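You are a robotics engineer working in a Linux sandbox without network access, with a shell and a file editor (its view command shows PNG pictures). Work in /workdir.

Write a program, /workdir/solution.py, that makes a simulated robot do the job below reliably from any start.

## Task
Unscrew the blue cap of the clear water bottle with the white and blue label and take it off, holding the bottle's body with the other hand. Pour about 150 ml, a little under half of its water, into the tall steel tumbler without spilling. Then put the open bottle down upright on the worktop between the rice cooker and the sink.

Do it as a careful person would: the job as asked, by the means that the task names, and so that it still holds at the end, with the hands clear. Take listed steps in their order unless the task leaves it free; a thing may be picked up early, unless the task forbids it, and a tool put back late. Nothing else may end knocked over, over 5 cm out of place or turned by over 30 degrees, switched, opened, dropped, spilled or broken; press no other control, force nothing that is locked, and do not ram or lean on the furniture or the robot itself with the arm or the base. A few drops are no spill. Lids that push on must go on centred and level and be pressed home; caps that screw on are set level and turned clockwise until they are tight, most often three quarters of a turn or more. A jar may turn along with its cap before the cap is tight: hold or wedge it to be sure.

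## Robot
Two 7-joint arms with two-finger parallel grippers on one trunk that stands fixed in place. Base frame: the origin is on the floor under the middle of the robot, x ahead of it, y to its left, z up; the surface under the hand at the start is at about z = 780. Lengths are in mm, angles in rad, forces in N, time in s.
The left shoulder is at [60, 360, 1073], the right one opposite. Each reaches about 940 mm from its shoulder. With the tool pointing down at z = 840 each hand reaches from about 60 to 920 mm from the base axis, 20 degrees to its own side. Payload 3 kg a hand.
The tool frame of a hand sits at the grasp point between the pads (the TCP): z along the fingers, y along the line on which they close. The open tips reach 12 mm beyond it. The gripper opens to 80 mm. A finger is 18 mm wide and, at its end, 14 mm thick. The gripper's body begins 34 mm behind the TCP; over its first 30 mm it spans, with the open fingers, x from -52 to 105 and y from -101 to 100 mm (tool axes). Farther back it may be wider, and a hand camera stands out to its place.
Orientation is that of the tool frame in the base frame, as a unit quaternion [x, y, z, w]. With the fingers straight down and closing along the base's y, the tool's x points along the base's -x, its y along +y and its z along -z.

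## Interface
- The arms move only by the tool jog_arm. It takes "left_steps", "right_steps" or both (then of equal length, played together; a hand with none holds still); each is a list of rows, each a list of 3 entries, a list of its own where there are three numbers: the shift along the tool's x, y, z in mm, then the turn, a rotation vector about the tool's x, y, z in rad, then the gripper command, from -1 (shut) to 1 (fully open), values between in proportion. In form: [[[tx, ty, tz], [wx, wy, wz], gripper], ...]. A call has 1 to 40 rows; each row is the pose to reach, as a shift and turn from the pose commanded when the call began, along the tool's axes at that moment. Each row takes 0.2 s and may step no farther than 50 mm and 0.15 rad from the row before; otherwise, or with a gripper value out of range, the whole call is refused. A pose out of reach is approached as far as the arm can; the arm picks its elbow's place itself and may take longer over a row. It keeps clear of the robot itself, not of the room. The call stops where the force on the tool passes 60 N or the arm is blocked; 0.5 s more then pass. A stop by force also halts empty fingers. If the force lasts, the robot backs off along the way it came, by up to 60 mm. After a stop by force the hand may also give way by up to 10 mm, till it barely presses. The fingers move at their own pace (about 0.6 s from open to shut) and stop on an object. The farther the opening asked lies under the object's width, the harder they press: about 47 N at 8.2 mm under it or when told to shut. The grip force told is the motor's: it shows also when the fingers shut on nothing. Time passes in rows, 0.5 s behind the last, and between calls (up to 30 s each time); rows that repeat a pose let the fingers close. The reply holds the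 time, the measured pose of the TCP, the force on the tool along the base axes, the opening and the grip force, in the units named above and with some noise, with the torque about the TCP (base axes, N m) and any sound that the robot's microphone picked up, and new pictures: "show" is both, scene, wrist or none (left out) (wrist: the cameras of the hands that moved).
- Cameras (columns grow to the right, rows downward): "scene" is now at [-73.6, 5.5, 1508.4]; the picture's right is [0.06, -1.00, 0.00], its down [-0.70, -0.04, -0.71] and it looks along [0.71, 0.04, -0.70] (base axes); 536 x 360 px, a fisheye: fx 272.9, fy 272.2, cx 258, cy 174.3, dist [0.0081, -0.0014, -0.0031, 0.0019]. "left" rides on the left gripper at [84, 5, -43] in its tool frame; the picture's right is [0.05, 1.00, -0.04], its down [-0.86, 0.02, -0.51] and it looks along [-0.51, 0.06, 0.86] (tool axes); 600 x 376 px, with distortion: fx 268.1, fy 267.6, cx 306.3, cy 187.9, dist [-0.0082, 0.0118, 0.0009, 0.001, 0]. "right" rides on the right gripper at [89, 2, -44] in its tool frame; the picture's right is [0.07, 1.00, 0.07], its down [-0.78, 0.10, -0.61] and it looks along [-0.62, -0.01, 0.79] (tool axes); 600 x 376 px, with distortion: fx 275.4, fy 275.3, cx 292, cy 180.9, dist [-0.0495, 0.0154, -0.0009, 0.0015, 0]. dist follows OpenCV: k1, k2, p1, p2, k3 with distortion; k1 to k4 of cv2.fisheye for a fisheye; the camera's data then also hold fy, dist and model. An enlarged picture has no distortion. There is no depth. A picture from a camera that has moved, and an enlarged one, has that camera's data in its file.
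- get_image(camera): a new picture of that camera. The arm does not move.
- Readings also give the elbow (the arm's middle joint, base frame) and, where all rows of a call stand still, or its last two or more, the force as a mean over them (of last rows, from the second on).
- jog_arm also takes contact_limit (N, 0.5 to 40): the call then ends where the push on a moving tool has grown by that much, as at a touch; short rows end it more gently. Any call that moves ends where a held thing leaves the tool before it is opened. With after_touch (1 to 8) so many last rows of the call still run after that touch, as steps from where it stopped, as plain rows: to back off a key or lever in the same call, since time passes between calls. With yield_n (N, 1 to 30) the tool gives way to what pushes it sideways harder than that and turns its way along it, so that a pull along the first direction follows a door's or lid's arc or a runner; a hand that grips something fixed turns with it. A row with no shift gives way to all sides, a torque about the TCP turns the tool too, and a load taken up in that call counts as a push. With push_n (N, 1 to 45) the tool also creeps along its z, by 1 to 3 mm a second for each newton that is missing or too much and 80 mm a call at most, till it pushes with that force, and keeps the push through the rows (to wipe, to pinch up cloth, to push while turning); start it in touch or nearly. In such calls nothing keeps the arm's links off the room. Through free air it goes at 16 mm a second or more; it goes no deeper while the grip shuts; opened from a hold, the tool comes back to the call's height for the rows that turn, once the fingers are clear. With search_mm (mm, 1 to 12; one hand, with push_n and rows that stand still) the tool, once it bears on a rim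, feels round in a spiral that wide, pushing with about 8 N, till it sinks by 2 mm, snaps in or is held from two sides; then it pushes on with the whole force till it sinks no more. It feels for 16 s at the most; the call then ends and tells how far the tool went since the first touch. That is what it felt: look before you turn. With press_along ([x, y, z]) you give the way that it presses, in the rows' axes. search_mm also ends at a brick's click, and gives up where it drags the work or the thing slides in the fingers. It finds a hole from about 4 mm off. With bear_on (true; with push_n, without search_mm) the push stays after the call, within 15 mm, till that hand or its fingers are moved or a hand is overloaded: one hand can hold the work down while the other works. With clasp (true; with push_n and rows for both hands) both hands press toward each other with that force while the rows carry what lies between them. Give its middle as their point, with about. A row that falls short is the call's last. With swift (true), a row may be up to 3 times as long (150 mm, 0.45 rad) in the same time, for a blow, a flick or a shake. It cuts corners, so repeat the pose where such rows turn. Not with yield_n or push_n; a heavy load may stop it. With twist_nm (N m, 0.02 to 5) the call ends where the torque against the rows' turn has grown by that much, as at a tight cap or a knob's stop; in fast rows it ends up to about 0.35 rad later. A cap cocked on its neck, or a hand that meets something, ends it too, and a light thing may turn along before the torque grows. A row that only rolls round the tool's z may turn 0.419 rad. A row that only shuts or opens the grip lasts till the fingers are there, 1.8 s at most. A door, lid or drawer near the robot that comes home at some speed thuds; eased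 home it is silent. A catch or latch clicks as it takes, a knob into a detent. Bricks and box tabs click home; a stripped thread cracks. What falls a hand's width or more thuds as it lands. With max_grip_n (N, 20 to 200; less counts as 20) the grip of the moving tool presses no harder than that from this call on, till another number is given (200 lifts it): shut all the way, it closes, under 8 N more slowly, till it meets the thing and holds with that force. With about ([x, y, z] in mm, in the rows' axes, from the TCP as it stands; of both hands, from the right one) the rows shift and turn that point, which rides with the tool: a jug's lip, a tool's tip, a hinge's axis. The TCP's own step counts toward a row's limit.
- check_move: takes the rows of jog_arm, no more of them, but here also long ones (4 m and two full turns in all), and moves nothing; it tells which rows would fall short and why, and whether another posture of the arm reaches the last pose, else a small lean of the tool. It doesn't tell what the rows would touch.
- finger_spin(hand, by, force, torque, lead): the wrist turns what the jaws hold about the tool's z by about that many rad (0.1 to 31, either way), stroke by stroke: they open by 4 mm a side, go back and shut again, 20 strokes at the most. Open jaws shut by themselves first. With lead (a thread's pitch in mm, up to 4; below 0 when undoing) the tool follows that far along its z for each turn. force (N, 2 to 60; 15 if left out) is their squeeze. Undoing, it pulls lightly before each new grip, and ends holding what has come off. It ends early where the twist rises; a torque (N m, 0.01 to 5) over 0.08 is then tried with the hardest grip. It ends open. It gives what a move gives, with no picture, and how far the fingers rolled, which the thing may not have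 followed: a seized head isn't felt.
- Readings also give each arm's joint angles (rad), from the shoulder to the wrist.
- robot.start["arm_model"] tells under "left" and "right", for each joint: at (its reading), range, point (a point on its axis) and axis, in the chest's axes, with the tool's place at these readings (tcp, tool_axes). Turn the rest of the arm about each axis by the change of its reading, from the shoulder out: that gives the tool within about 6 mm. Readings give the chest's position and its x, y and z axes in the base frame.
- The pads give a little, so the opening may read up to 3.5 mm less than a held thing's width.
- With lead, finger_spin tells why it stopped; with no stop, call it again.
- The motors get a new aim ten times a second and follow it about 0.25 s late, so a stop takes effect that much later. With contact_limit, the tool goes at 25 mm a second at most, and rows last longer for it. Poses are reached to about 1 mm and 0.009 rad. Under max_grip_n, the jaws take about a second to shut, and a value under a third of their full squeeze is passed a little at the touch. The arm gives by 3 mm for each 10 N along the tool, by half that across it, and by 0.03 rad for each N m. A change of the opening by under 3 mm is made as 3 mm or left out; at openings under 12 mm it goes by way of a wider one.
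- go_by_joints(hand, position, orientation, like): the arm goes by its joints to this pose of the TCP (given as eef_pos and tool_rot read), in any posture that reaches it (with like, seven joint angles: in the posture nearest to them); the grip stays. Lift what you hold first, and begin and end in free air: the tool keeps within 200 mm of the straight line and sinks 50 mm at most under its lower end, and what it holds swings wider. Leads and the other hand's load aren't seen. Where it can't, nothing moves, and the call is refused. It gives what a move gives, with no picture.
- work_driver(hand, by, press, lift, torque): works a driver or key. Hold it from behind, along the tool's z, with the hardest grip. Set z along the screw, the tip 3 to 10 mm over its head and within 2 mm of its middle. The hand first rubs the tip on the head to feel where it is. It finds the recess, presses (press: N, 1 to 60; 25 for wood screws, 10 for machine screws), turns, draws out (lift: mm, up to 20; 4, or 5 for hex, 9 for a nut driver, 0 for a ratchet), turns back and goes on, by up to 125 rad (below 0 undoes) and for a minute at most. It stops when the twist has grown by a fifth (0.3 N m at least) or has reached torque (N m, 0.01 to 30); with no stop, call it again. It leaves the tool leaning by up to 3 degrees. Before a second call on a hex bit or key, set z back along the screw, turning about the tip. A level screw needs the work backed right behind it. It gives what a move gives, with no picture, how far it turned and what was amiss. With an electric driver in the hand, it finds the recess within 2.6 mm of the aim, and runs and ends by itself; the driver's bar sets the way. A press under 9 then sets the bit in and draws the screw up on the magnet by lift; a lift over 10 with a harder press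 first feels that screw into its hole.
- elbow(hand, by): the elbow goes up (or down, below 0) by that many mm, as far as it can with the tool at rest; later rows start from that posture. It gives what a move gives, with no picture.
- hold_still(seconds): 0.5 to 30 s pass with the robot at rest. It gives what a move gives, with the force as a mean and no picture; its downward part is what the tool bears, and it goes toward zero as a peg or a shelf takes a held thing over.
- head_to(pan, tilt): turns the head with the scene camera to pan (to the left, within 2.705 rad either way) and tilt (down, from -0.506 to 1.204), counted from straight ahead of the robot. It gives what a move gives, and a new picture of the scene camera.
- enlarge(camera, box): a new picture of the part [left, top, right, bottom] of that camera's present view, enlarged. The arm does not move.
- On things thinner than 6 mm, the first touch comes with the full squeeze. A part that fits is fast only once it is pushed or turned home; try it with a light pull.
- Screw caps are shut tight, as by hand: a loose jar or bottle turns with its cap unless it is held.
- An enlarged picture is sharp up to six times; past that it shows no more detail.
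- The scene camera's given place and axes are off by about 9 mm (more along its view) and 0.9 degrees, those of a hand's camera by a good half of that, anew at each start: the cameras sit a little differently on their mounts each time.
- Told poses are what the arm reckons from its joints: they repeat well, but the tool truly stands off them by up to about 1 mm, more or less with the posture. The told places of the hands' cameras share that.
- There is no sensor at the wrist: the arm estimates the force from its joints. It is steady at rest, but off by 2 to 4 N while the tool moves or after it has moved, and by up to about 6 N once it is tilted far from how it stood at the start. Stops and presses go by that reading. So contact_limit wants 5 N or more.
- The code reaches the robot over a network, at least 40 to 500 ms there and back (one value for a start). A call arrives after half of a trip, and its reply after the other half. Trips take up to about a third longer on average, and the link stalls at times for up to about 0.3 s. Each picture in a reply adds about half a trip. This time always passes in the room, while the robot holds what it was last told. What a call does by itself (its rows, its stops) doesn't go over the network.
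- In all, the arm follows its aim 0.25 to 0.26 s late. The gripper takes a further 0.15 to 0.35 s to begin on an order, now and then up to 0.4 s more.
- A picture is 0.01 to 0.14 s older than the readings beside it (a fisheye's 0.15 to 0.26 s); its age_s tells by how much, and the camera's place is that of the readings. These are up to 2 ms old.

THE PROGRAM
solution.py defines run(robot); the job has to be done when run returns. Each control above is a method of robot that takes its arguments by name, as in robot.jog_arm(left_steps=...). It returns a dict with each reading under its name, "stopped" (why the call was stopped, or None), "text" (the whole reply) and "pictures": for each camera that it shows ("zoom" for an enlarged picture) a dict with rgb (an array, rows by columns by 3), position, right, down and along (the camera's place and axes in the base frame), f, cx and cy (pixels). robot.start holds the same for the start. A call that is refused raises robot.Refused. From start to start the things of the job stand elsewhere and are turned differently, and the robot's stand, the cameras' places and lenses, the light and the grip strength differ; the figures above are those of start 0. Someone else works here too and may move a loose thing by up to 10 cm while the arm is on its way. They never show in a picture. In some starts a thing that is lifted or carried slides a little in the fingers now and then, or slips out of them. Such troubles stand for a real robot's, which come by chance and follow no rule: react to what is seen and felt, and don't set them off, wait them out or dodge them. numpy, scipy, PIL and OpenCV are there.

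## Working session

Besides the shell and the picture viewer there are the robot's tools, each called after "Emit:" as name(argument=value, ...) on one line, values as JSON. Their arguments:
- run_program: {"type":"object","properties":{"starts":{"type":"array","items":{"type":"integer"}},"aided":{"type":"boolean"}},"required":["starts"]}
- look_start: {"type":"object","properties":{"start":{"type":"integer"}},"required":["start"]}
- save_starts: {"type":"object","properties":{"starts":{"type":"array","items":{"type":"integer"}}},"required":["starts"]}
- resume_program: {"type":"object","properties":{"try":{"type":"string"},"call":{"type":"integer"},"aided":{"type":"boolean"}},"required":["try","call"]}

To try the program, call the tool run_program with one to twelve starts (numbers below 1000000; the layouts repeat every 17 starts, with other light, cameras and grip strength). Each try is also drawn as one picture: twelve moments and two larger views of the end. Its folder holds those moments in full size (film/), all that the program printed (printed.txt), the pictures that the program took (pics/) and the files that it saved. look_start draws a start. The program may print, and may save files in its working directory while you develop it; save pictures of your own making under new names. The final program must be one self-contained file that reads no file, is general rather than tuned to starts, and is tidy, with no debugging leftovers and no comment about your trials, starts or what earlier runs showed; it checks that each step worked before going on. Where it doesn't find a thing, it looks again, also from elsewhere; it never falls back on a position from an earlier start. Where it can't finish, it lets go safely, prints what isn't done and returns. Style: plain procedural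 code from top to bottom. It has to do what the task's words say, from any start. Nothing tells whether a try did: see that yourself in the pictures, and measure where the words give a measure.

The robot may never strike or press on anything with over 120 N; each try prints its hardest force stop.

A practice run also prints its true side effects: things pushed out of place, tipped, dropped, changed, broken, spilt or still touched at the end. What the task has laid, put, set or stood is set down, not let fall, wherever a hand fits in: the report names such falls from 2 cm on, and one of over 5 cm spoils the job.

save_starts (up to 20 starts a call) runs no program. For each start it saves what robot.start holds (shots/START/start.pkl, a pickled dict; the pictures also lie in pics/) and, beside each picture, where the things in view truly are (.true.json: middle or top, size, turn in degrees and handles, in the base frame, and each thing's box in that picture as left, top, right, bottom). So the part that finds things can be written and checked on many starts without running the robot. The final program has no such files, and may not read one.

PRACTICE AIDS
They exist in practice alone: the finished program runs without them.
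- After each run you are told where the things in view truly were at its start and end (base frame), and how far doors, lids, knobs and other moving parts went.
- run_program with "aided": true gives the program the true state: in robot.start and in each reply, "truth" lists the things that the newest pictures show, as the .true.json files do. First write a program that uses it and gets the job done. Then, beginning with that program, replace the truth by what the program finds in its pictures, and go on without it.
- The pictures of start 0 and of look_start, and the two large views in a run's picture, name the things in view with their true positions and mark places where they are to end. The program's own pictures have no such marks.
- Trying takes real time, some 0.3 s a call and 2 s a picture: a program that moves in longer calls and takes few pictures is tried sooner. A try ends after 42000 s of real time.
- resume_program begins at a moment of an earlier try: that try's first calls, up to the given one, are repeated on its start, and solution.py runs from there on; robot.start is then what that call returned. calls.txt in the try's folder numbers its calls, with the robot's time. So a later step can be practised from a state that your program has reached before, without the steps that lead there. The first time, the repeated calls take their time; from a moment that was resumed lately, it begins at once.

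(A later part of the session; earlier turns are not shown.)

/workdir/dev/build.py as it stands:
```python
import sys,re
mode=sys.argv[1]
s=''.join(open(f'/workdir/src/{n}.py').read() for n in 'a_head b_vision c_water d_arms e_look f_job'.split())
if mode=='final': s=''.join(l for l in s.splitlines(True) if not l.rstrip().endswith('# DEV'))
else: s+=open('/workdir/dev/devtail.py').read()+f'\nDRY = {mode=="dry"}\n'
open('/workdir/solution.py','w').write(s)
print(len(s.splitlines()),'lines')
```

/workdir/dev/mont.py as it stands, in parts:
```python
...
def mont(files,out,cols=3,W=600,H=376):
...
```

```bash
cd /workdir && cat src/b_vision.py
```

```text
# ---------------------------------------------------------------- pictures

def camera_axes(pic):
    return np.stack([pic["right"], pic["down"], pic["along"]], 1)


def with_pose(pic, position, axes):
    return dict(pic, position=position, right=axes[:, 0], down=axes[:, 1], along=axes[:, 2])


def project(pic, points):
    x, y, z = np.moveaxis((points - pic["position"]) @ camera_axes(pic), -1, 0)
    k = pic.get("dist")
    if pic.get("model") == "fisheye":
        r = np.hypot(x, y) + 1e-9
        angle = np.arctan2(r, z)
        gain = angle * np.polyval([k[3], k[2], k[1], k[0], 1], angle ** 2) / r
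        a, b = x * gain, y * gain
    else:
        a, b = x / np.maximum(z, 1e-3), y / np.maximum(z, 1e-3)
        if k is not None:
            a, b = np.clip(a, -3, 3), np.clip(b, -3, 3)
            r2 = np.minimum(a * a + b * b, 2.5)
            gain = np.polyval([k[4], k[1], k[0], 1], r2)
            a, b = (a * gain + 2 * k[2] * a * b + k[3] * (r2 + 2 * a * a),
                    b * gain + 2 * k[3] * a * b + k[2] * (r2 + 2 * b * b))
    return np.stack([pic["cx"] + pic["f"] * a, pic["cy"] + pic.get("fy", pic["f"]) * b], -1)


def sample(image, uv):
    """Values at pixel places, NaN outside the picture."""
    return map_coordinates(image, [uv[..., 1], uv[..., 0]], order=1, cval=np.nan)


def shades(pic):
    """Lightness and a few hues, with the picture's pale parts taken as white."""
    rgb = cv2.GaussianBlur(np.asarray(pic["rgb"], np.float32), (0, 0), 0.6)
    flat = rgb[::3, ::3].reshape(-1, 3)
    paleness = flat.min(1)
    white = np.median(flat[paleness >= np.percentile(paleness, 65)], axis=0)
    r, g, b = np.moveaxis(rgb / np.maximum(white, 1), -1, 0)
    return {"light": (r + g + b) / 3,
            "blue": (b - r) / (b + r + 0.12),
            "wood": (r - g) / (r + g + 0.12),
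            "green": (g - np.maximum(b, 0.9 * r)) / (g + b + 0.12)}


def probe(pic, image, places, offsets):
    """Values round each place, at offsets (to the side, toward the camera, up)."""
    toward = (pic["position"] - places) * [1, 1, 0]
    toward /= np.linalg.norm(toward, axis=1, keepdims=True) + 1e-9
    frames = np.stack([np.cross(UP, toward), toward, np.broadcast_to(UP, toward.shape)], 1)
    return sample(image, project(pic, places[:, None] + np.array(offsets, float) @ frames))


def likeness(pic, thing, tops, whole=False):
    """How well the picture shows the thing with its top at each place; whole: label and all."""
    shade = shades(pic)
    if thing == "cap":
        inner = probe(pic, shade["blue"], tops, [(0, 0, -8), (9, 0, -8), (-9, 0, -8), (0, -8, -3), (0, 8, -13)])
        outer = probe(pic, shade["blue"], tops, [(25, 0, -8), (-25, 0, -8), (0, -23, 9), (18, -18, 5), (-18, -18, 5)])
        score = (inner.min(1) + inner.mean(1)) / 2 - np.maximum(outer.max(1), 0)
        if whole:
            band = probe(pic, shade["blue"], tops, [(0, 31, -168), (18, 25, -168), (-18, 25, -168)])
            label = probe(pic, shade["blue"], tops, [(0, 31, -112), (18, 25, -112), (-18, 25, -112)])
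            score = np.minimum(score, 2.5 * (band.mean(1) - label.mean(1)))
    elif thing == "ring":
        inner = probe(pic, shade["blue"], tops, circle(15, -20.5, 12))
        outer = probe(pic, shade["blue"], tops, np.vstack([circle(27, -20.5, 8), [(0, 0, -20.5)]]))
        score = 1.5 * (inner.mean(1) - np.maximum(outer.max(1), 0))
    else:
        inner = probe(pic, shade["light"], tops, [(0, 0, 0), (36, 0, 0), (-36, 0, 0), (0, 32, 0), (0, -32, 0),
                                                  (25, 23, 0), (-25, 23, 0), (25, -23, 0), (-25, -23, 0)])
        outer = probe(pic, shade["light"], tops, [(60, 0, 0), (-60, 0, 0), (0, -62, 3), (44, -44, 2), (-44, -44, 2)])
        body = probe(pic, shade["light"], tops, [(0, 49, -16), (30, 39, -18), (-30, 39, -18), (0, 48, -60),
                                                 (25, 40, -90), (-25, 40, -90), (0, 37, -150)])
        outer, body = (np.where(np.isnan(ring), body[:, :1], ring) for ring in (outer, body))
        dark = np.sort(inner, 1)[:, -3:].mean(1)
        around = np.minimum(np.median(outer, 1), body.min(1))
        score = (around - dark) / (around + dark + 0.2) - 1.5 * np.maximum(np.sort(body, 1)[:, -2] - 0.85, 0)
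    return np.nan_to_num(score, nan=-1)


def spot(pic, thing, near, reach, whole=False):
    """The likeliest places of the thing's top within reach of a point at its height, best first."""
    steps = np.arange(-reach, reach + 1, 2 if reach < 300 else 6)
    tops = near + grid(steps, steps, [0])
    tops = tops[np.isfinite(sample(np.zeros(pic["rgb"].shape[:2]), project(pic, tops)))]
    if not len(tops):
        return []
    score = likeness(pic, thing, tops, whole)
    found = []
    while len(found) < 3 and score.max() > (0.18 if thing == "cap" else 0.1):
        found.append(tops[score.argmax()])
        score[apart(tops, found[-1]) < 70] = -1
    return found


def fit_outline(pic, thing, top, lean):
    """The top's place at which the thing's outline lies on the picture's edges, or None."""
    shade = shades(pic)
    image = -0.5 * np.log(shade["light"] + 0.15) if thing == "tumbler" else np.maximum(shade["blue"], 0)
    model = np.vstack([circle(r, z, 72) for r, z in OUTLINES[thing]]) @ lean.T
    for window in (9, 4, 1.5):
        px = pic["f"] / ((top - pic["position"]) @ pic["along"])
        uv = project(pic, top + model)
        hull = cv2.convexHull(uv.astype(np.float32), returnPoints=False)[:, 0]
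        uv = uv[hull]
        normal = (np.roll(uv, -1, 0) - np.roll(uv, 1, 0))[:, ::-1] * [1, -1]
        normal /= np.linalg.norm(normal, axis=1, keepdims=True) + 1e-9
        normal *= np.sign(((uv - uv.mean(0)) * normal).sum(1, keepdims=True))
        steps = np.arange(-window * px - 2, window * px + 2, 0.25)
        across = sample(image, uv[:, None] + steps[:, None] * normal[:, None])
        fall = np.nan_to_num(-gaussian_filter1d(across, 5, axis=1, order=1, mode="nearest"))
        edge = uv + steps[fall.argmax(1), None] * normal
        clear = fall.max(1) > 0.004

        def miss(place):
            return ((project(pic, place + model[hull]) - edge) * normal).sum(1)[clear] / px

        if clear.mean() < 0.7:
            return None
        top = least_squares(miss, top, loss="cauchy", f_scale=window / 8).x
    return top if (np.abs(miss(top)) < 0.5 + 0.6 / px).sum() > 0.72 * len(hull) else None


def front_edge(pic, foot):
    """The worktop's frame, from the top of the wooden doors under its slab.

    Its origin is on the front edge next to the bottle's foot, x toward the wall, y to the left.
    """
    wood = np.clip(shades(pic)["wood"] / 0.2, 0, 1)
    along = np.arange(-400, 401, 20)
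    best = (0, 0, 0)
    for headings in (np.arange(-90, 91, 2.0), np.arange(-2, 2.1, 0.25)):
        for heading in np.radians(headings) + best[1]:
            depths = np.arange(-420, 11, 3)
            points = foot + grid(depths, along, [-45]) @ turn(UP * heading).T
            rows = np.nan_to_num(sample(wood, project(pic, points))).reshape(len(depths), -1).mean(1)
            step = -gaussian_filter1d(rows, 3, order=1, mode="nearest") * 7.5
            best = max(best, (step.max(), heading, depths[step.argmax()]))
    if best[0] < 0.25:
        return None
    return foot + level_dir(best[1]) * best[2], turn(UP * best[1])


def sink_middle(pic, edge):
    """Where along the front edge the dark basin lies, with pale worktop on both sides, or None."""
    origin, axes = edge
    along, depths = np.arange(-1200, 1201, 10), np.arange(190, 441, 25)
    light = sample(shades(pic)["light"], project(pic, origin + grid(depths, along, [0]) @ axes.T))
    light = light.reshape(len(depths), -1)
    basin = np.convolve((light < 0.66).mean(0), np.ones(37) / 37, "same")
    pale = np.convolve((light > 0.66).mean(0), np.ones(5) / 5, "same")
    score = basin + np.minimum(np.roll(pale, 25), np.roll(pale, -25)) / 2
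    best = np.argmax(score - np.abs(along) / 1500)
    return along[best] if score[best] > 1.05 else None


def cooker_middle(pic, edge, sink):
    """Where along the front edge the rice cooker's green label lies, or None."""
    origin, axes = edge
    places = grid(np.arange(0, 351, 10), -np.sign(sink) * np.arange(250, 1301, 10), [95])
    shade = shades(pic)
    points = origin + places @ axes.T
    label = probe(pic, shade["green"], points, grid([-14, 0, 14], [0], [-9, 9]))
    around = probe(pic, shade["green"], points, [(75, 0, 0), (-75, 0, 0), (0, 0, 70), (0, 0, -70)])
    score = np.nan_to_num(label.mean(1) - np.nan_to_num(around).max(1), nan=-1)
    return places[score.argmax(), 1] if score.max() > 0.1 else None
```

```bash
cd /workdir && python3 dev/build.py final && python3 -m pyflakes solution.py 2>&1 | head; python3 -c "import ast;ast.parse(open('solution.py').read())"; grep -n "DRY\|report(\|job.log\|print(" solution.py; mkdir -p keep/src_026 && cp src/*.py keep/src_026/ && cp solution.py keep/sol_final_026.py
```

```text
1175 lines
python3.13: No module named pyflakes
1167:            print(f"Letting go: {trouble}.")
1175:    print("Not done: " + "; ".join(undone(job)) + "." if undone(job) else f"Done: poured about {poured(job):.0f} ml.")
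```

Emit:
run_program(starts=[200,201,202,203,204,205,206,207,208,209,210,211])

```text
start 200: the program ran to its end; ended at 134 s after 110 calls; force stops 0; side effects: none; picture: runs/026_start200/film.png
truly, at the start (base frame, mm): water bottle middle [705.0, -72.0, 881.0], turned 178.0 degrees; steel tumbler middle [919.0, 59.0, 872.0], turned 28.0 degrees; back worktop top [774.0, 232.0, 777.0], turned -94.0 degrees; water bottle cap middle [705.0, -72.0, 981.0], turned 178.0 degrees
truly, at the end (base frame, mm): water bottle middle [735.0, 265.0, 881.0], turned -168.0 degrees; steel tumbler middle [919.0, 59.0, 872.0], turned 28.0 degrees; back worktop top [774.0, 232.0, 777.0], turned -94.0 degrees; water bottle cap middle [710.0, -54.0, 785.0], turned 48.0 degrees
truly, parts that move: rice cooker cook lever slides from 0 (shut) to 16 (open) mm: -0 at the start, -0 to -0 on the way, -0 at the end; sink cupboard left door turns from 0 (shut) to 100 (open) degrees: 0 at the start, 0 to 0 on the way, 0 at the end
Done: poured about 143 ml.

start 201: the program ran to its end; ended at 127 s after 111 calls; force stops 0; side effects: none; picture: runs/026_start201/film.png
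truly, at the start (base frame, mm): water bottle middle [626.0, 10.0, 879.0], turned -99.0 degrees; steel tumbler middle [830.0, 145.0, 870.0], turned -110.0 degrees; back worktop top [687.0, 299.0, 775.0], turned -85.0 degrees; water bottle cap middle [626.0, 10.0, 979.0], turned -99.0 degrees
truly, at the end (base frame, mm): water bottle middle [646.0, 321.0, 879.0], turned -78.0 degrees; steel tumbler middle [830.0, 145.0, 870.0], turned -110.0 degrees; back worktop top [687.0, 299.0, 775.0], turned -85.0 degrees; water bottle cap middle [676.0, 5.0, 783.0], turned 131.0 degrees
truly, parts that move: rice cooker cook lever slides from 0 (shut) to 16 (open) mm: -0 at the start, -0 to -0 on the way, -0 at the end; sink cupboard left door turns from 0 (shut) to 100 (open) degrees: 0 at the start, 0 to 0 on the way, 0 at the end
Done: poured about 148 ml.

start 202: the program ran to its end; ended at 145 s after 109 calls; force stops 0; side effects: none; picture: runs/026_start202/film.png
truly, at the start (base frame, mm): water bottle middle [737.0, -71.0, 876.0], turned 12.0 degrees; steel tumbler middle [874.0, 143.0, 868.0], turned -20.0 degrees; back worktop top [748.0, 216.0, 773.0], turned -95.0 degrees; water bottle cap middle [737.0, -71.0, 976.0], turned 12.0 degrees
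truly, at the end (base frame, mm): water bottle middle [711.0, 250.0, 876.0], turned 26.0 degrees; steel tumbler middle [874.0, 143.0, 868.0], turned -20.0 degrees; back worktop top [748.0, 216.0, 773.0], turned -95.0 degrees; water bottle cap middle [684.0, -65.0, 780.0], turned -114.0 degrees
truly, parts that move: rice cooker cook lever slides from 0 (shut) to 16 (open) mm: -0 at the start, -0 to -0 on the way, -0 at the end; sink cupboard left door turns from 0 (shut) to 100 (open) degrees: 0 at the start, 0 to 0 on the way, 0 at the end
Done: poured about 157 ml.

start 203: the program ran to its end; ended at 226 s after 144 calls; force stops 0; side effects: none; picture: runs/026_start203/film.png
truly, at the start (base frame, mm): water bottle middle [693.0, -85.0, 880.0], turned -155.0 degrees; steel tumbler middle [972.0, 137.0, 871.0], turned 13.0 degrees; back worktop top [740.0, 214.0, 776.0], turned -92.0 degrees; water bottle cap middle [693.0, -85.0, 979.0], turned -155.0 degrees
truly, at the end (base frame, mm): water bottle middle [703.0, 230.0, 880.0], turned -142.0 degrees; steel tumbler middle [972.0, 137.0, 871.0], turned 13.0 degrees; back worktop top [740.0, 214.0, 776.0], turned -92.0 degrees; water bottle cap middle [690.0, -101.0, 784.0], turned 74.0 degrees
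truly, parts that move: rice cooker cook lever slides from 0 (shut) to 16 (open) mm: -0 at the start, -0 to -0 on the way, -0 at the end; sink cupboard left door turns from 0 (shut) to 100 (open) degrees: 0 at the start, 0 to 0 on the way, 0 at the end
Letting go: the bottle slid in the fingers.
Done: poured about 151 ml.

start 204: the program ran to its end; ended at 161 s after 111 calls; force stops 0; side effects: none; picture: runs/026_start204/film.png
truly, at the start (base frame, mm): water bottle middle [740.0, -110.0, 884.0], turned -170.0 degrees; steel tumbler middle [877.0, -27.0, 875.0], turned 21.0 degrees; back worktop top [777.0, 165.0, 780.0], turned -97.0 degrees; water bottle cap middle [740.0, -110.0, 984.0], turned -170.0 degrees
truly, at the end (base frame, mm): water bottle middle [729.0, 40.0, 884.0], turned -155.0 degrees; steel tumbler middle [877.0, -27.0, 875.0], turned 21.0 degrees; back worktop top [777.0, 165.0, 780.0], turned -97.0 degrees; water bottle cap middle [745.0, 160.0, 788.0], turned 163.0 degrees; rice cooker cook lever middle [914.0, 550.0, 879.0], slid to -0.0 (shut 0.0, open 16.0); rice cooker lid middle [863.0, 709.0, 999.0], turned to -0.0 degrees (shut 0.0, open 95.0)
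truly, parts that move: corner cupboard door turns from 0 (shut) to 100 (open) degrees: 0 at the start, 0 to 0 on the way, 0 at the end; rice cooker lid turns from 0 (shut) to 95 (open) degrees: -0 at the start, -0 to -0 on the way, -0 at the end; rice cooker cook lever slides from 0 (shut) to 16 (open) mm: -0 at the start, -0 to -0 on the way, -0 at the end
Done: poured about 141 ml.

start 205: the program ran to its end; ended at 166 s after 121 calls; force stops 0; side effects: none; picture: runs/026_start205/film.png
truly, at the start (base frame, mm): water bottle middle [530.0, 468.0, 878.0], turned 75.0 degrees; steel tumbler middle [612.0, 816.0, 869.0], turned 159.0 degrees; back worktop top [348.0, 723.0, 774.0], turned -46.0 degrees; water bottle cap middle [530.0, 468.0, 978.0], turned 75.0 degrees
truly, at the end (base frame, mm): water bottle middle [343.0, 731.0, 878.0], turned 124.0 degrees; steel tumbler middle [612.0, 816.0, 869.0], turned 159.0 degrees; back worktop top [348.0, 723.0, 774.0], turned -46.0 degrees; water bottle cap middle [659.0, 227.0, 782.0], turned -111.0 degrees
truly, parts that move: rice cooker cook lever slides from 0 (shut) to 16 (open) mm: -0 at the start, -0 to -0 on the way, -0 at the end; sink cupboard right door turns from 0 (shut) to 100 (open) degrees: 0 at the start, 0 to 0 on the way, 0 at the end
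Done: poured about 154 ml.

start 206: the program ran to its end; ended at 169 s after 111 calls; force stops 0; side effects: none; picture: runs/026_start206/film.png
truly, at the start (base frame, mm): water bottle middle [700.0, -249.0, 890.0], turned 65.0 degrees; steel tumbler middle [925.0, -147.0, 881.0], turned -35.0 degrees; back worktop top [893.0, -40.0, 786.0], turned -128.0 degrees; water bottle cap middle [700.0, -249.0, 990.0], turned 65.0 degrees
truly, at the end (base frame, mm): water bottle middle [857.0, 38.0, 890.0], turned 91.0 degrees; steel tumbler middle [925.0, -147.0, 881.0], turned -35.0 degrees; back worktop top [893.0, -40.0, 786.0], turned -128.0 degrees; water bottle cap middle [761.0, 5.0, 794.0], turned 40.0 degrees
truly, parts that move: corner cupboard door turns from 0 (shut) to 100 (open) degrees: 0 at the start, 0 to 0 on the way, 0 at the end; rice cooker cook lever slides from 0 (shut) to 16 (open) mm: -0 at the start, -0 to -0 on the way, -0 at the end
Done: poured about 163 ml.

start 207: the program ran to its end; ended at 159 s after 110 calls; force stops 0; side effects: none; picture: runs/026_start207/film.png
truly, at the start (base frame, mm): water bottle middle [768.0, -89.0, 874.0], turned 34.0 degrees; steel tumbler middle [898.0, 68.0, 865.0], turned 32.0 degrees; back worktop top [803.0, 234.0, 770.0], turned -89.0 degrees; water bottle cap middle [768.0, -89.0, 974.0], turned 34.0 degrees
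truly, at the end (base frame, mm): water bottle middle [764.0, 251.0, 874.0], turned 47.0 degrees; steel tumbler middle [898.0, 68.0, 865.0], turned 32.0 degrees; back worktop top [803.0, 234.0, 770.0], turned -89.0 degrees; water bottle cap middle [764.0, -87.0, 778.0], turned -95.0 degrees
truly, parts that move: rice cooker cook lever slides from 0 (shut) to 16 (open) mm: -0 at the start, -0 to -0 on the way, -0 at the end; sink cupboard left door turns from 0 (shut) to 100 (open) degrees: 0 at the start, 0 to 0 on the way, 0 at the end
Done: poured about 154 ml.

start 208: the program ran to its end; ended at 130 s after 111 calls; force stops 0; side effects: none; picture: runs/026_start208/film.png
truly, at the start (base frame, mm): water bottle middle [692.0, 19.0, 884.0], turned 65.0 degrees; steel tumbler middle [879.0, 114.0, 875.0], turned 23.0 degrees; back worktop top [732.0, 335.0, 780.0], turned -89.0 degrees; water bottle cap middle [692.0, 19.0, 983.0], turned 65.0 degrees
truly, at the end (base frame, mm): water bottle middle [685.0, 341.0, 884.0], turned 78.0 degrees; steel tumbler middle [879.0, 114.0, 875.0], turned 23.0 degrees; back worktop top [732.0, 335.0, 780.0], turned -89.0 degrees; water bottle cap middle [694.0, 9.0, 788.0], turned -68.0 degrees
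truly, parts that move: rice cooker cook lever slides from 0 (shut) to 16 (open) mm: -0 at the start, -0 to -0 on the way, -0 at the end; sink cupboard left door turns from 0 (shut) to 100 (open) degrees: 0 at the start, 0 to 0 on the way, 0 at the end
Done: poured about 157 ml.

start 209: the program ran to its end; ended at 195 s after 145 calls; force stops 0; side effects: none; picture: runs/026_start209/film.png
truly, at the start (base frame, mm): water bottle middle [693.0, -13.0, 889.0], turned 149.0 degrees; steel tumbler middle [916.0, 128.0, 880.0], turned -145.0 degrees; back worktop top [741.0, 254.0, 785.0], turned -94.0 degrees; water bottle cap middle [693.0, -13.0, 988.0], turned 149.0 degrees
truly, at the end (base frame, mm): water bottle middle [709.0, 291.0, 889.0], turned 164.0 degrees; steel tumbler middle [916.0, 128.0, 880.0], turned -145.0 degrees; back worktop top [741.0, 254.0, 785.0], turned -94.0 degrees; water bottle cap middle [680.0, -80.0, 793.0], turned 24.0 degrees
truly, parts that move: rice cooker cook lever slides from 0 (shut) to 16 (open) mm: -0 at the start, -0 to -0 on the way, -0 at the end; sink cupboard left door turns from 0 (shut) to 100 (open) degrees: 0 at the start, 0 to 0 on the way, 0 at the end
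Letting go: the bottle slid in the fingers.
Done: poured about 149 ml.

start 210: the program ran to its end; ended at 146 s after 111 calls; force stops 0; side effects: none; picture: runs/026_start210/film.png
truly, at the start (base frame, mm): water bottle middle [699.0, 45.0, 886.0], turned -76.0 degrees; steel tumbler middle [961.0, 225.0, 877.0], turned 34.0 degrees; back worktop top [727.0, 339.0, 782.0], turned -86.0 degrees; water bottle cap middle [699.0, 45.0, 986.0], turned -76.0 degrees
truly, at the end (base frame, mm): water bottle middle [680.0, 349.0, 886.0], turned -60.0 degrees; steel tumbler middle [961.0, 225.0, 877.0], turned 34.0 degrees; back worktop top [727.0, 339.0, 782.0], turned -86.0 degrees; water bottle cap middle [704.0, 20.0, 790.0], turned 153.0 degrees
truly, parts that move: rice cooker cook lever slides from 0 (shut) to 16 (open) mm: -0 at the start, -0 to -0 on the way, -0 at the end; sink cupboard left door turns from 0 (shut) to 100 (open) degrees: 0 at the start, 0 to 0 on the way, 0 at the end
Done: poured about 146 ml.

start 211: the program ran to its end; ended at 156 s after 114 calls; force stops 0; side effects: none; picture: runs/026_start211/film.png
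truly, at the start (base frame, mm): water bottle middle [734.0, -53.0, 881.0], turned -71.0 degrees; steel tumbler middle [966.0, 131.0, 873.0], turned -31.0 degrees; back worktop top [764.0, 236.0, 778.0], turned -94.0 degrees; water bottle cap middle [734.0, -53.0, 981.0], turned -71.0 degrees
truly, at the end (base frame, mm): water bottle middle [726.0, 255.0, 881.0], turned -56.0 degrees; steel tumbler middle [966.0, 131.0, 873.0], turned -31.0 degrees; back worktop top [764.0, 236.0, 778.0], turned -94.0 degrees; water bottle cap middle [704.0, -57.0, 785.0], turned 162.0 degrees
truly, parts that move: rice cooker cook lever slides from 0 (shut) to 16 (open) mm: -0 at the start, -0 to -0 on the way, -0 at the end; sink cupboard left door turns from 0 (shut) to 100 (open) degrees: 0 at the start, 0 to 0 on the way, 0 at the end
Done: poured about 153 ml.
```

View /workdir/runs/026_start204/film.png

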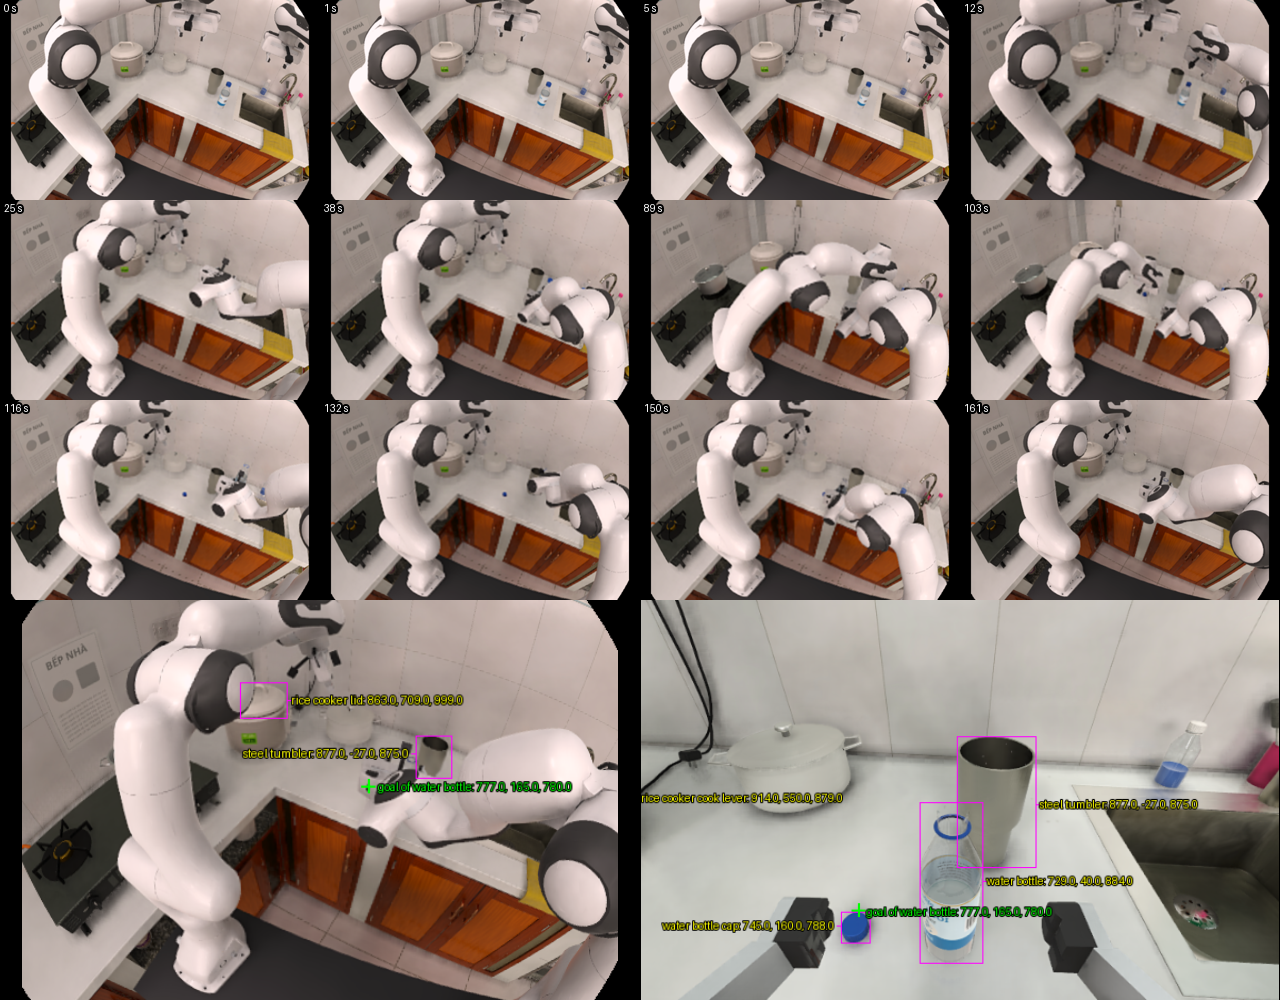

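View /workdir/runs/026_start206/film.png

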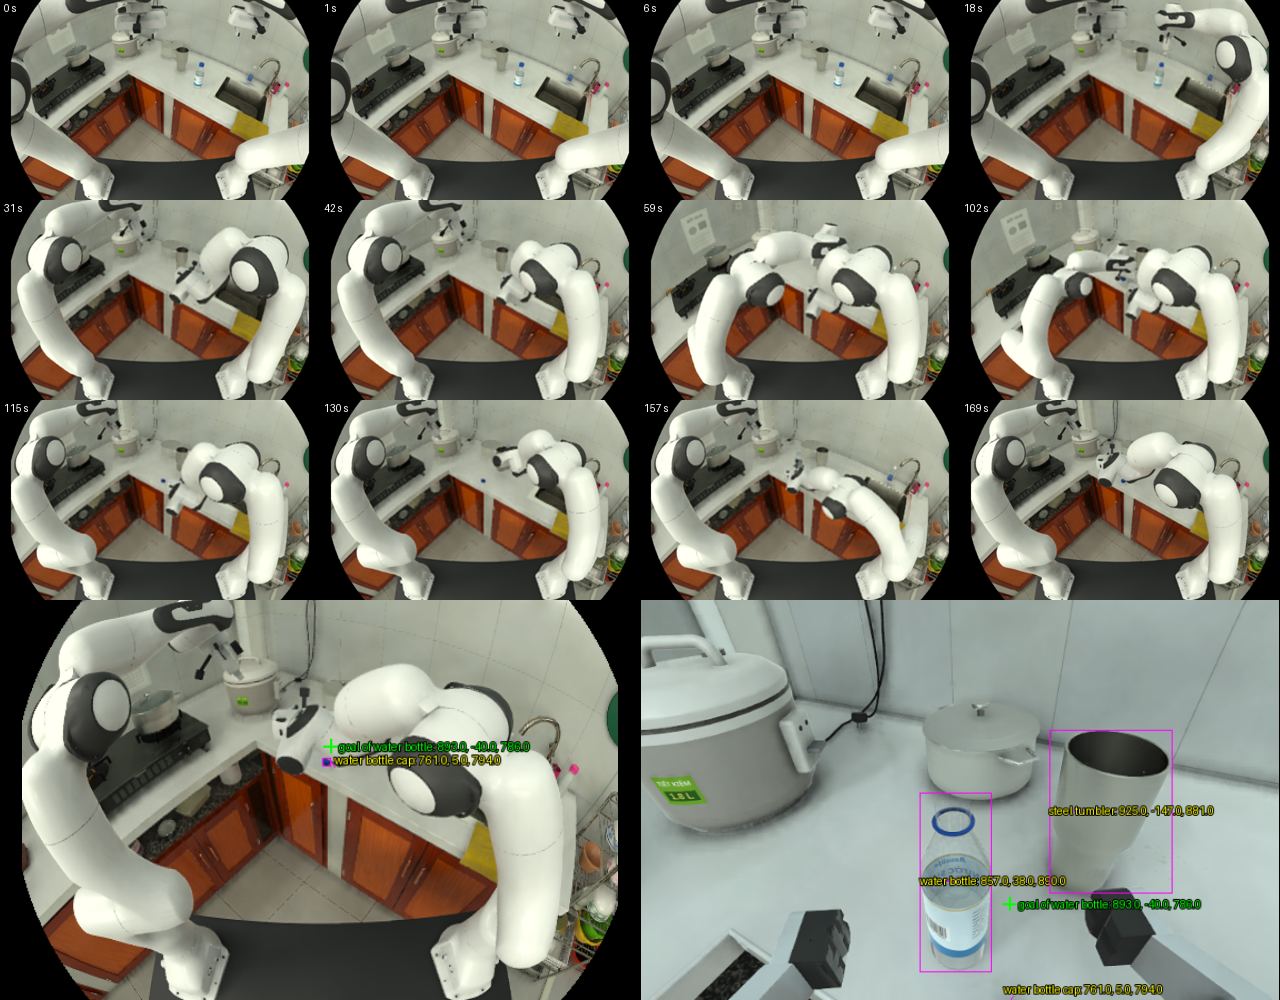

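```bash
cd /workdir && ls runs/026_start204 runs/026_start204/film && ls runs/026_start204/pics | wc -l && cat runs/026_start204/calls.txt | cut -c1-150 | tail -70; cat dev/mont.py
```

```text
runs/026_start204:
calls.txt
film
film.png
pics
printed.txt
solution.py

runs/026_start204/film:
00_0s.png
01_1s.png
02_5s.png
03_12s.png
04_25s.png
05_38s.png
06_89s.png
07_103s.png
08_116s.png
09_132s.png
10_150s.png
11_161s.png
140
42 27.1 s get_image
43 27.3 s enlarge
44 28.8 s jog_arm
45 29.0 s get_image
46 29.3 s enlarge
47 31.9 s jog_arm
48 32.1 s get_image
49 35.5 s jog_arm
50 35.6 s get_image
51 37.7 s jog_arm
52 39.4 s hold_still
53 39.5 s get_image
54 41.8 s jog_arm
55 43.5 s hold_still
56 43.7 s get_image
57 45.2 s jog_arm
58 47.9 s jog_arm
59 50.4 s jog_arm
60 50.6 s get_image
61 50.9 s enlarge
62 52.9 s jog_arm
63 53.1 s get_image
64 53.4 s enlarge
65 55.2 s jog_arm
66 88.8 s finger_spin
67 90.7 s jog_arm
68 92.8 s jog_arm
69 97.8 s jog_arm
70 100.7 s jog_arm
71 102.0 s jog_arm
72 102.2 s get_image
73 103.4 s jog_arm
74 103.6 s get_image
75 105.5 s jog_arm
76 107.8 s jog_arm
77 108.0 s get_image
78 108.3 s enlarge
79 109.7 s jog_arm
80 111.7 s hold_still
81 111.8 s get_image
82 114.5 s jog_arm
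83 116.2 s hold_still
84 116.5 s get_image
85 117.0 s get_image
86 117.3 s enlarge
87 117.6 s get_image
88 118.0 s enlarge
89 120.9 s jog_arm
90 121.1 s get_image
91 121.5 s enlarge
92 123.4 s jog_arm
93 131.9 s jog_arm
94 135.6 s jog_arm
95 137.3 s hold_still
96 137.5 s get_image
97 138.2 s get_image
98 138.6 s enlarge
99 141.7 s jog_arm
100 143.4 s hold_still
101 143.5 s get_image
102 146.6 s jog_arm
103 149.6 s jog_arm
104 154.3 s jog_arm
105 154.5 s get_image
106 156.1 s jog_arm
107 156.3 s get_image
108 158.4 s jog_arm
109 160.1 s jog_arm
110 160.3 s get_image
111 160.6 s enlarge
import sys,cv2,numpy as np
def mont(files,out,cols=3,W=600,H=376):
    ims=[]
    for f in files:
        im=cv2.imread(f) if isinstance(f,str) else f
        s=min(W/im.shape[1],H/im.shape[0]); im=cv2.resize(im,None,fx=s,fy=s,interpolation=cv2.INTER_AREA) if abs(s-1)>0.01 else im
        c=np.zeros((H,W,3),np.uint8); c[:min(H,im.shape[0]),:min(W,im.shape[1])]=im[:H,:W]
        if isinstance(f,str): cv2.putText(c,'/'.join(f.split('/')[-3::2]),(3,14),0,.5,(0,0,255),1)
        ims.append(c)
    while len(ims)%cols: ims.append(np.zeros((H,W,3),np.uint8))
    cv2.imwrite(out,np.vstack([np.hstack(ims[i:i+cols]) for i in range(0,len(ims),cols)]))
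if __name__=='__main__': mont(sys.argv[2:],'/workdir/pics/m.png',int(sys.argv[1]))
```

```bash
cd /workdir && cat > dev/ends.py <<'E'
import sys,glob,cv2,numpy as np
sys.path.insert(0,'/workdir/dev')
from mont import mont
ds=sorted(glob.glob(f'/workdir/runs/{sys.argv[1]}_*'))
ims=[]
for d in ds:
    im=cv2.imread(d+'/film.png')[600:,640:].copy(); cv2.putText(im,d.split('_')[-1],(5,20),0,.7,(0,0,255),2); ims.append(im)
mont(ims[:6],'/workdir/pics/ends_a.png',3,640,400); 
if len(ims)>6: mont(ims[6:],'/workdir/pics/ends_b.png',3,640,400)
E
python3 dev/ends.py 026
```

```text
(no output)
```

View /workdir/pics/ends_a.png

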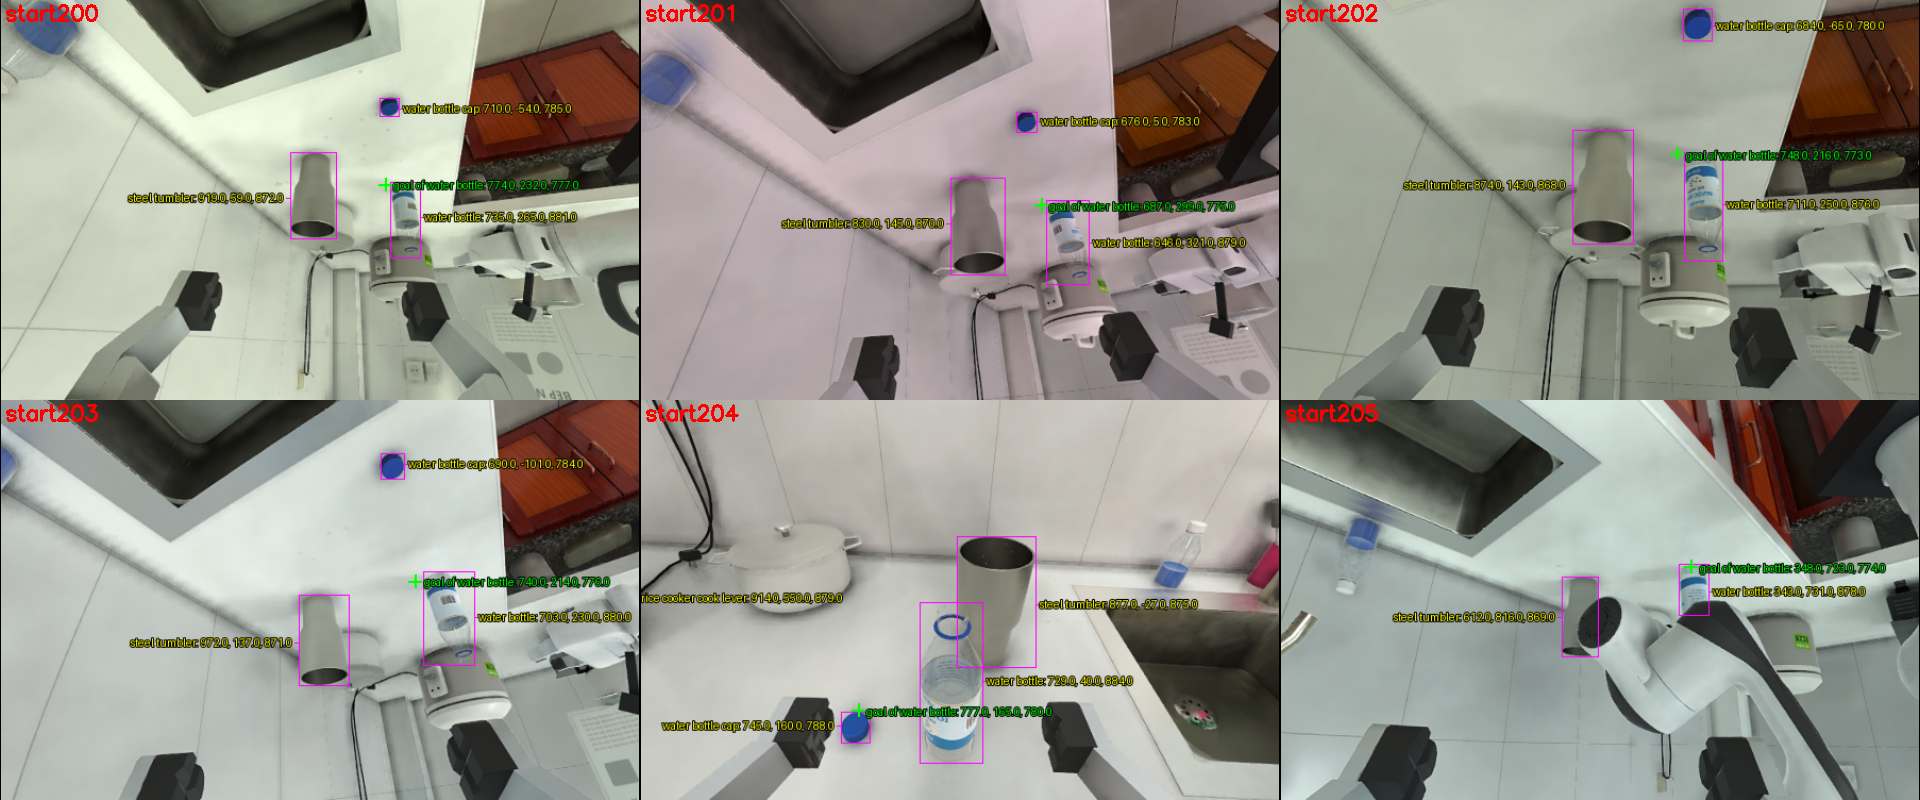

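View /workdir/pics/ends_b.png

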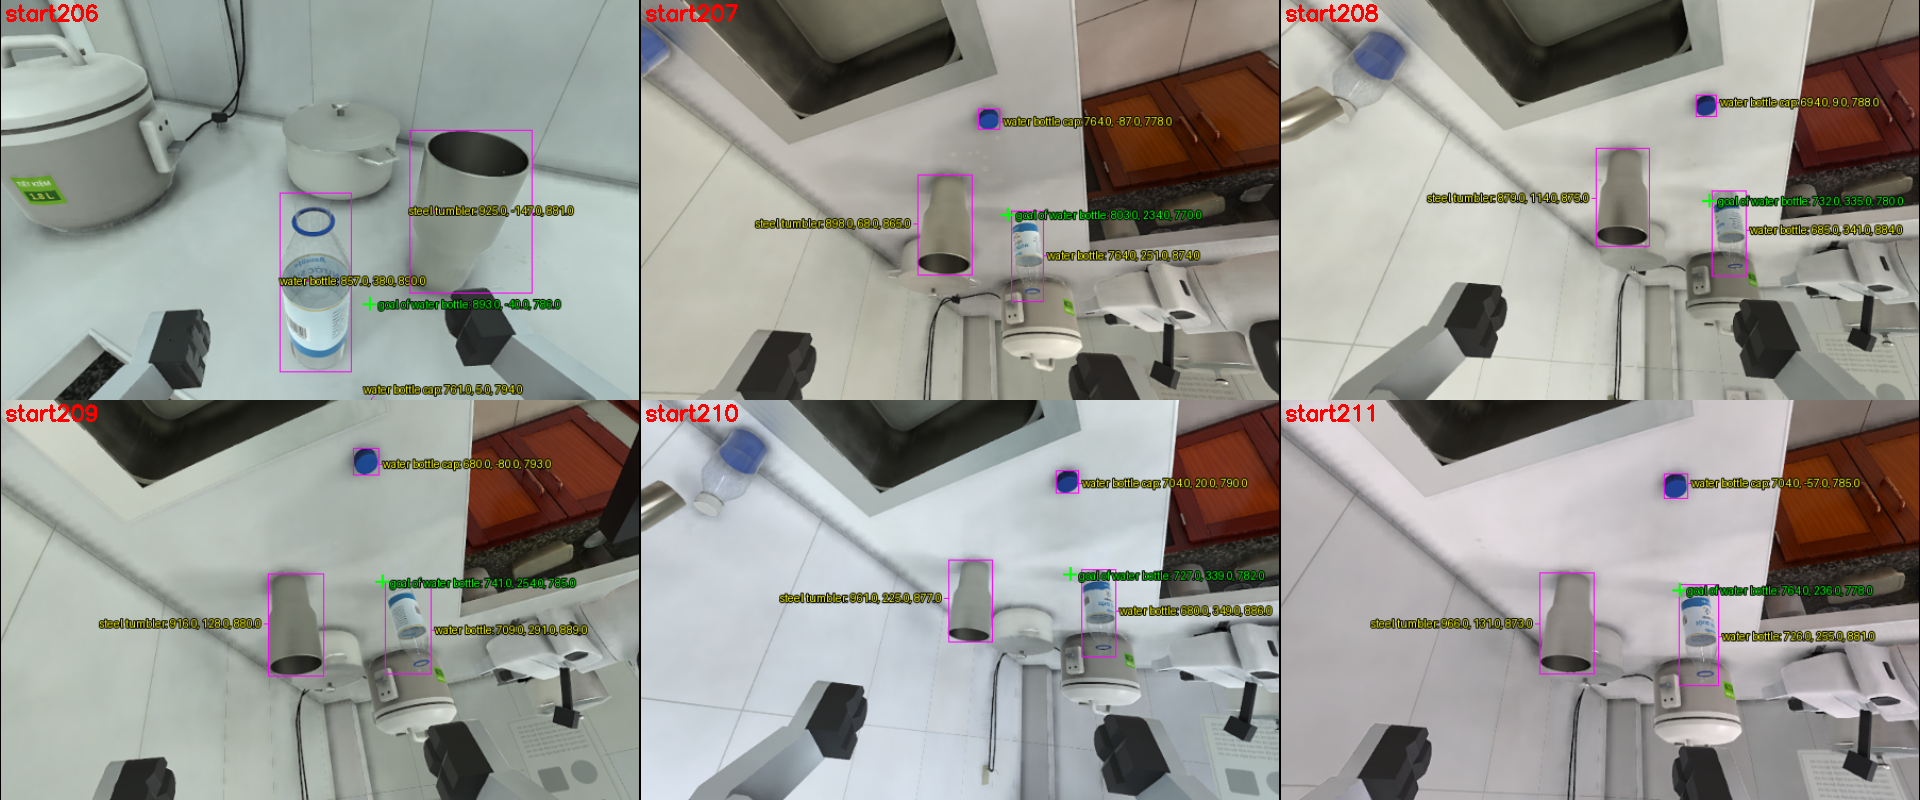

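```bash
cd /workdir && ls runs/026_start207/pics | grep png | tr '\n' ' '; echo; ls runs/026_start200/pics | grep "right.png" | tr '\n' ' '
```

```text
000_left.png 000_right.png 000_scene.png 001_scene.png 002_zoom.png 003_scene.png 004_zoom.png 005_left.png 006_zoom.png 007_left.png 008_zoom.png 009_right.png 010_zoom.png 011_right.png 012_zoom.png 013_scene.png 014_scene.png 015_scene.png 017_right.png 018_zoom.png 019_right.png 020_zoom.png 023_right.png 024_zoom.png 025_right.png 026_zoom.png 028_right.png 029_zoom.png 030_right.png 031_zoom.png 035_left.png 036_zoom.png 037_right.png 038_zoom.png 039_right.png 041_zoom.png 042_left.png 043_zoom.png 045_left.png 046_zoom.png 049_right.png 050_zoom.png 052_left.png 055_left.png 057_right.png 058_zoom.png 061_right.png 062_zoom.png 071_left.png 075_left.png 083_right.png 085_right.png 089_right.png 090_zoom.png 094_left.png 097_left.png 098_left.png 100_right.png 101_zoom.png 103_right.png 104_zoom.png 111_left.png 112_right.png 113_zoom.png 117_left.png 122_left.png 124_left.png 128_left.png 129_zoom.png 
000_right.png 009_right.png 011_right.png 017_right.png 019_right.png 022_right.png 024_right.png 028_right.png 030_right.png 037_right.png 039_right.png 047_right.png 056_right.png 059_right.png 081_right.png 083_right.png 087_right.png 097_right.png 101_right.png 109_right.png 
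```

```bash
cd /workdir && python3 - <<'E'
import sys,glob,cv2,numpy as np
sys.path.insert(0,'dev')
from mont import mont
ims=[]
for s in (200,203,207):
    f=sorted(glob.glob(f'runs/026_start{s}/pics/*_right.png'))
    for k in (f[-3],f[-1]):
        im=cv2.imread(k)[20:230,170:470]
        im=cv2.resize(im,None,fx=2.5,fy=2.5,interpolation=cv2.INTER_CUBIC)
        m=np.median(im); im=np.clip((im.astype(float)-m)*3+170,0,255).astype(np.uint8)
        cv2.putText(im,k[9:],(3,14),0,.5,(0,0,255),1); ims.append(im)
mont(ims,'pics/m.png',2,750,525)
E
```

```text
(no output)
```

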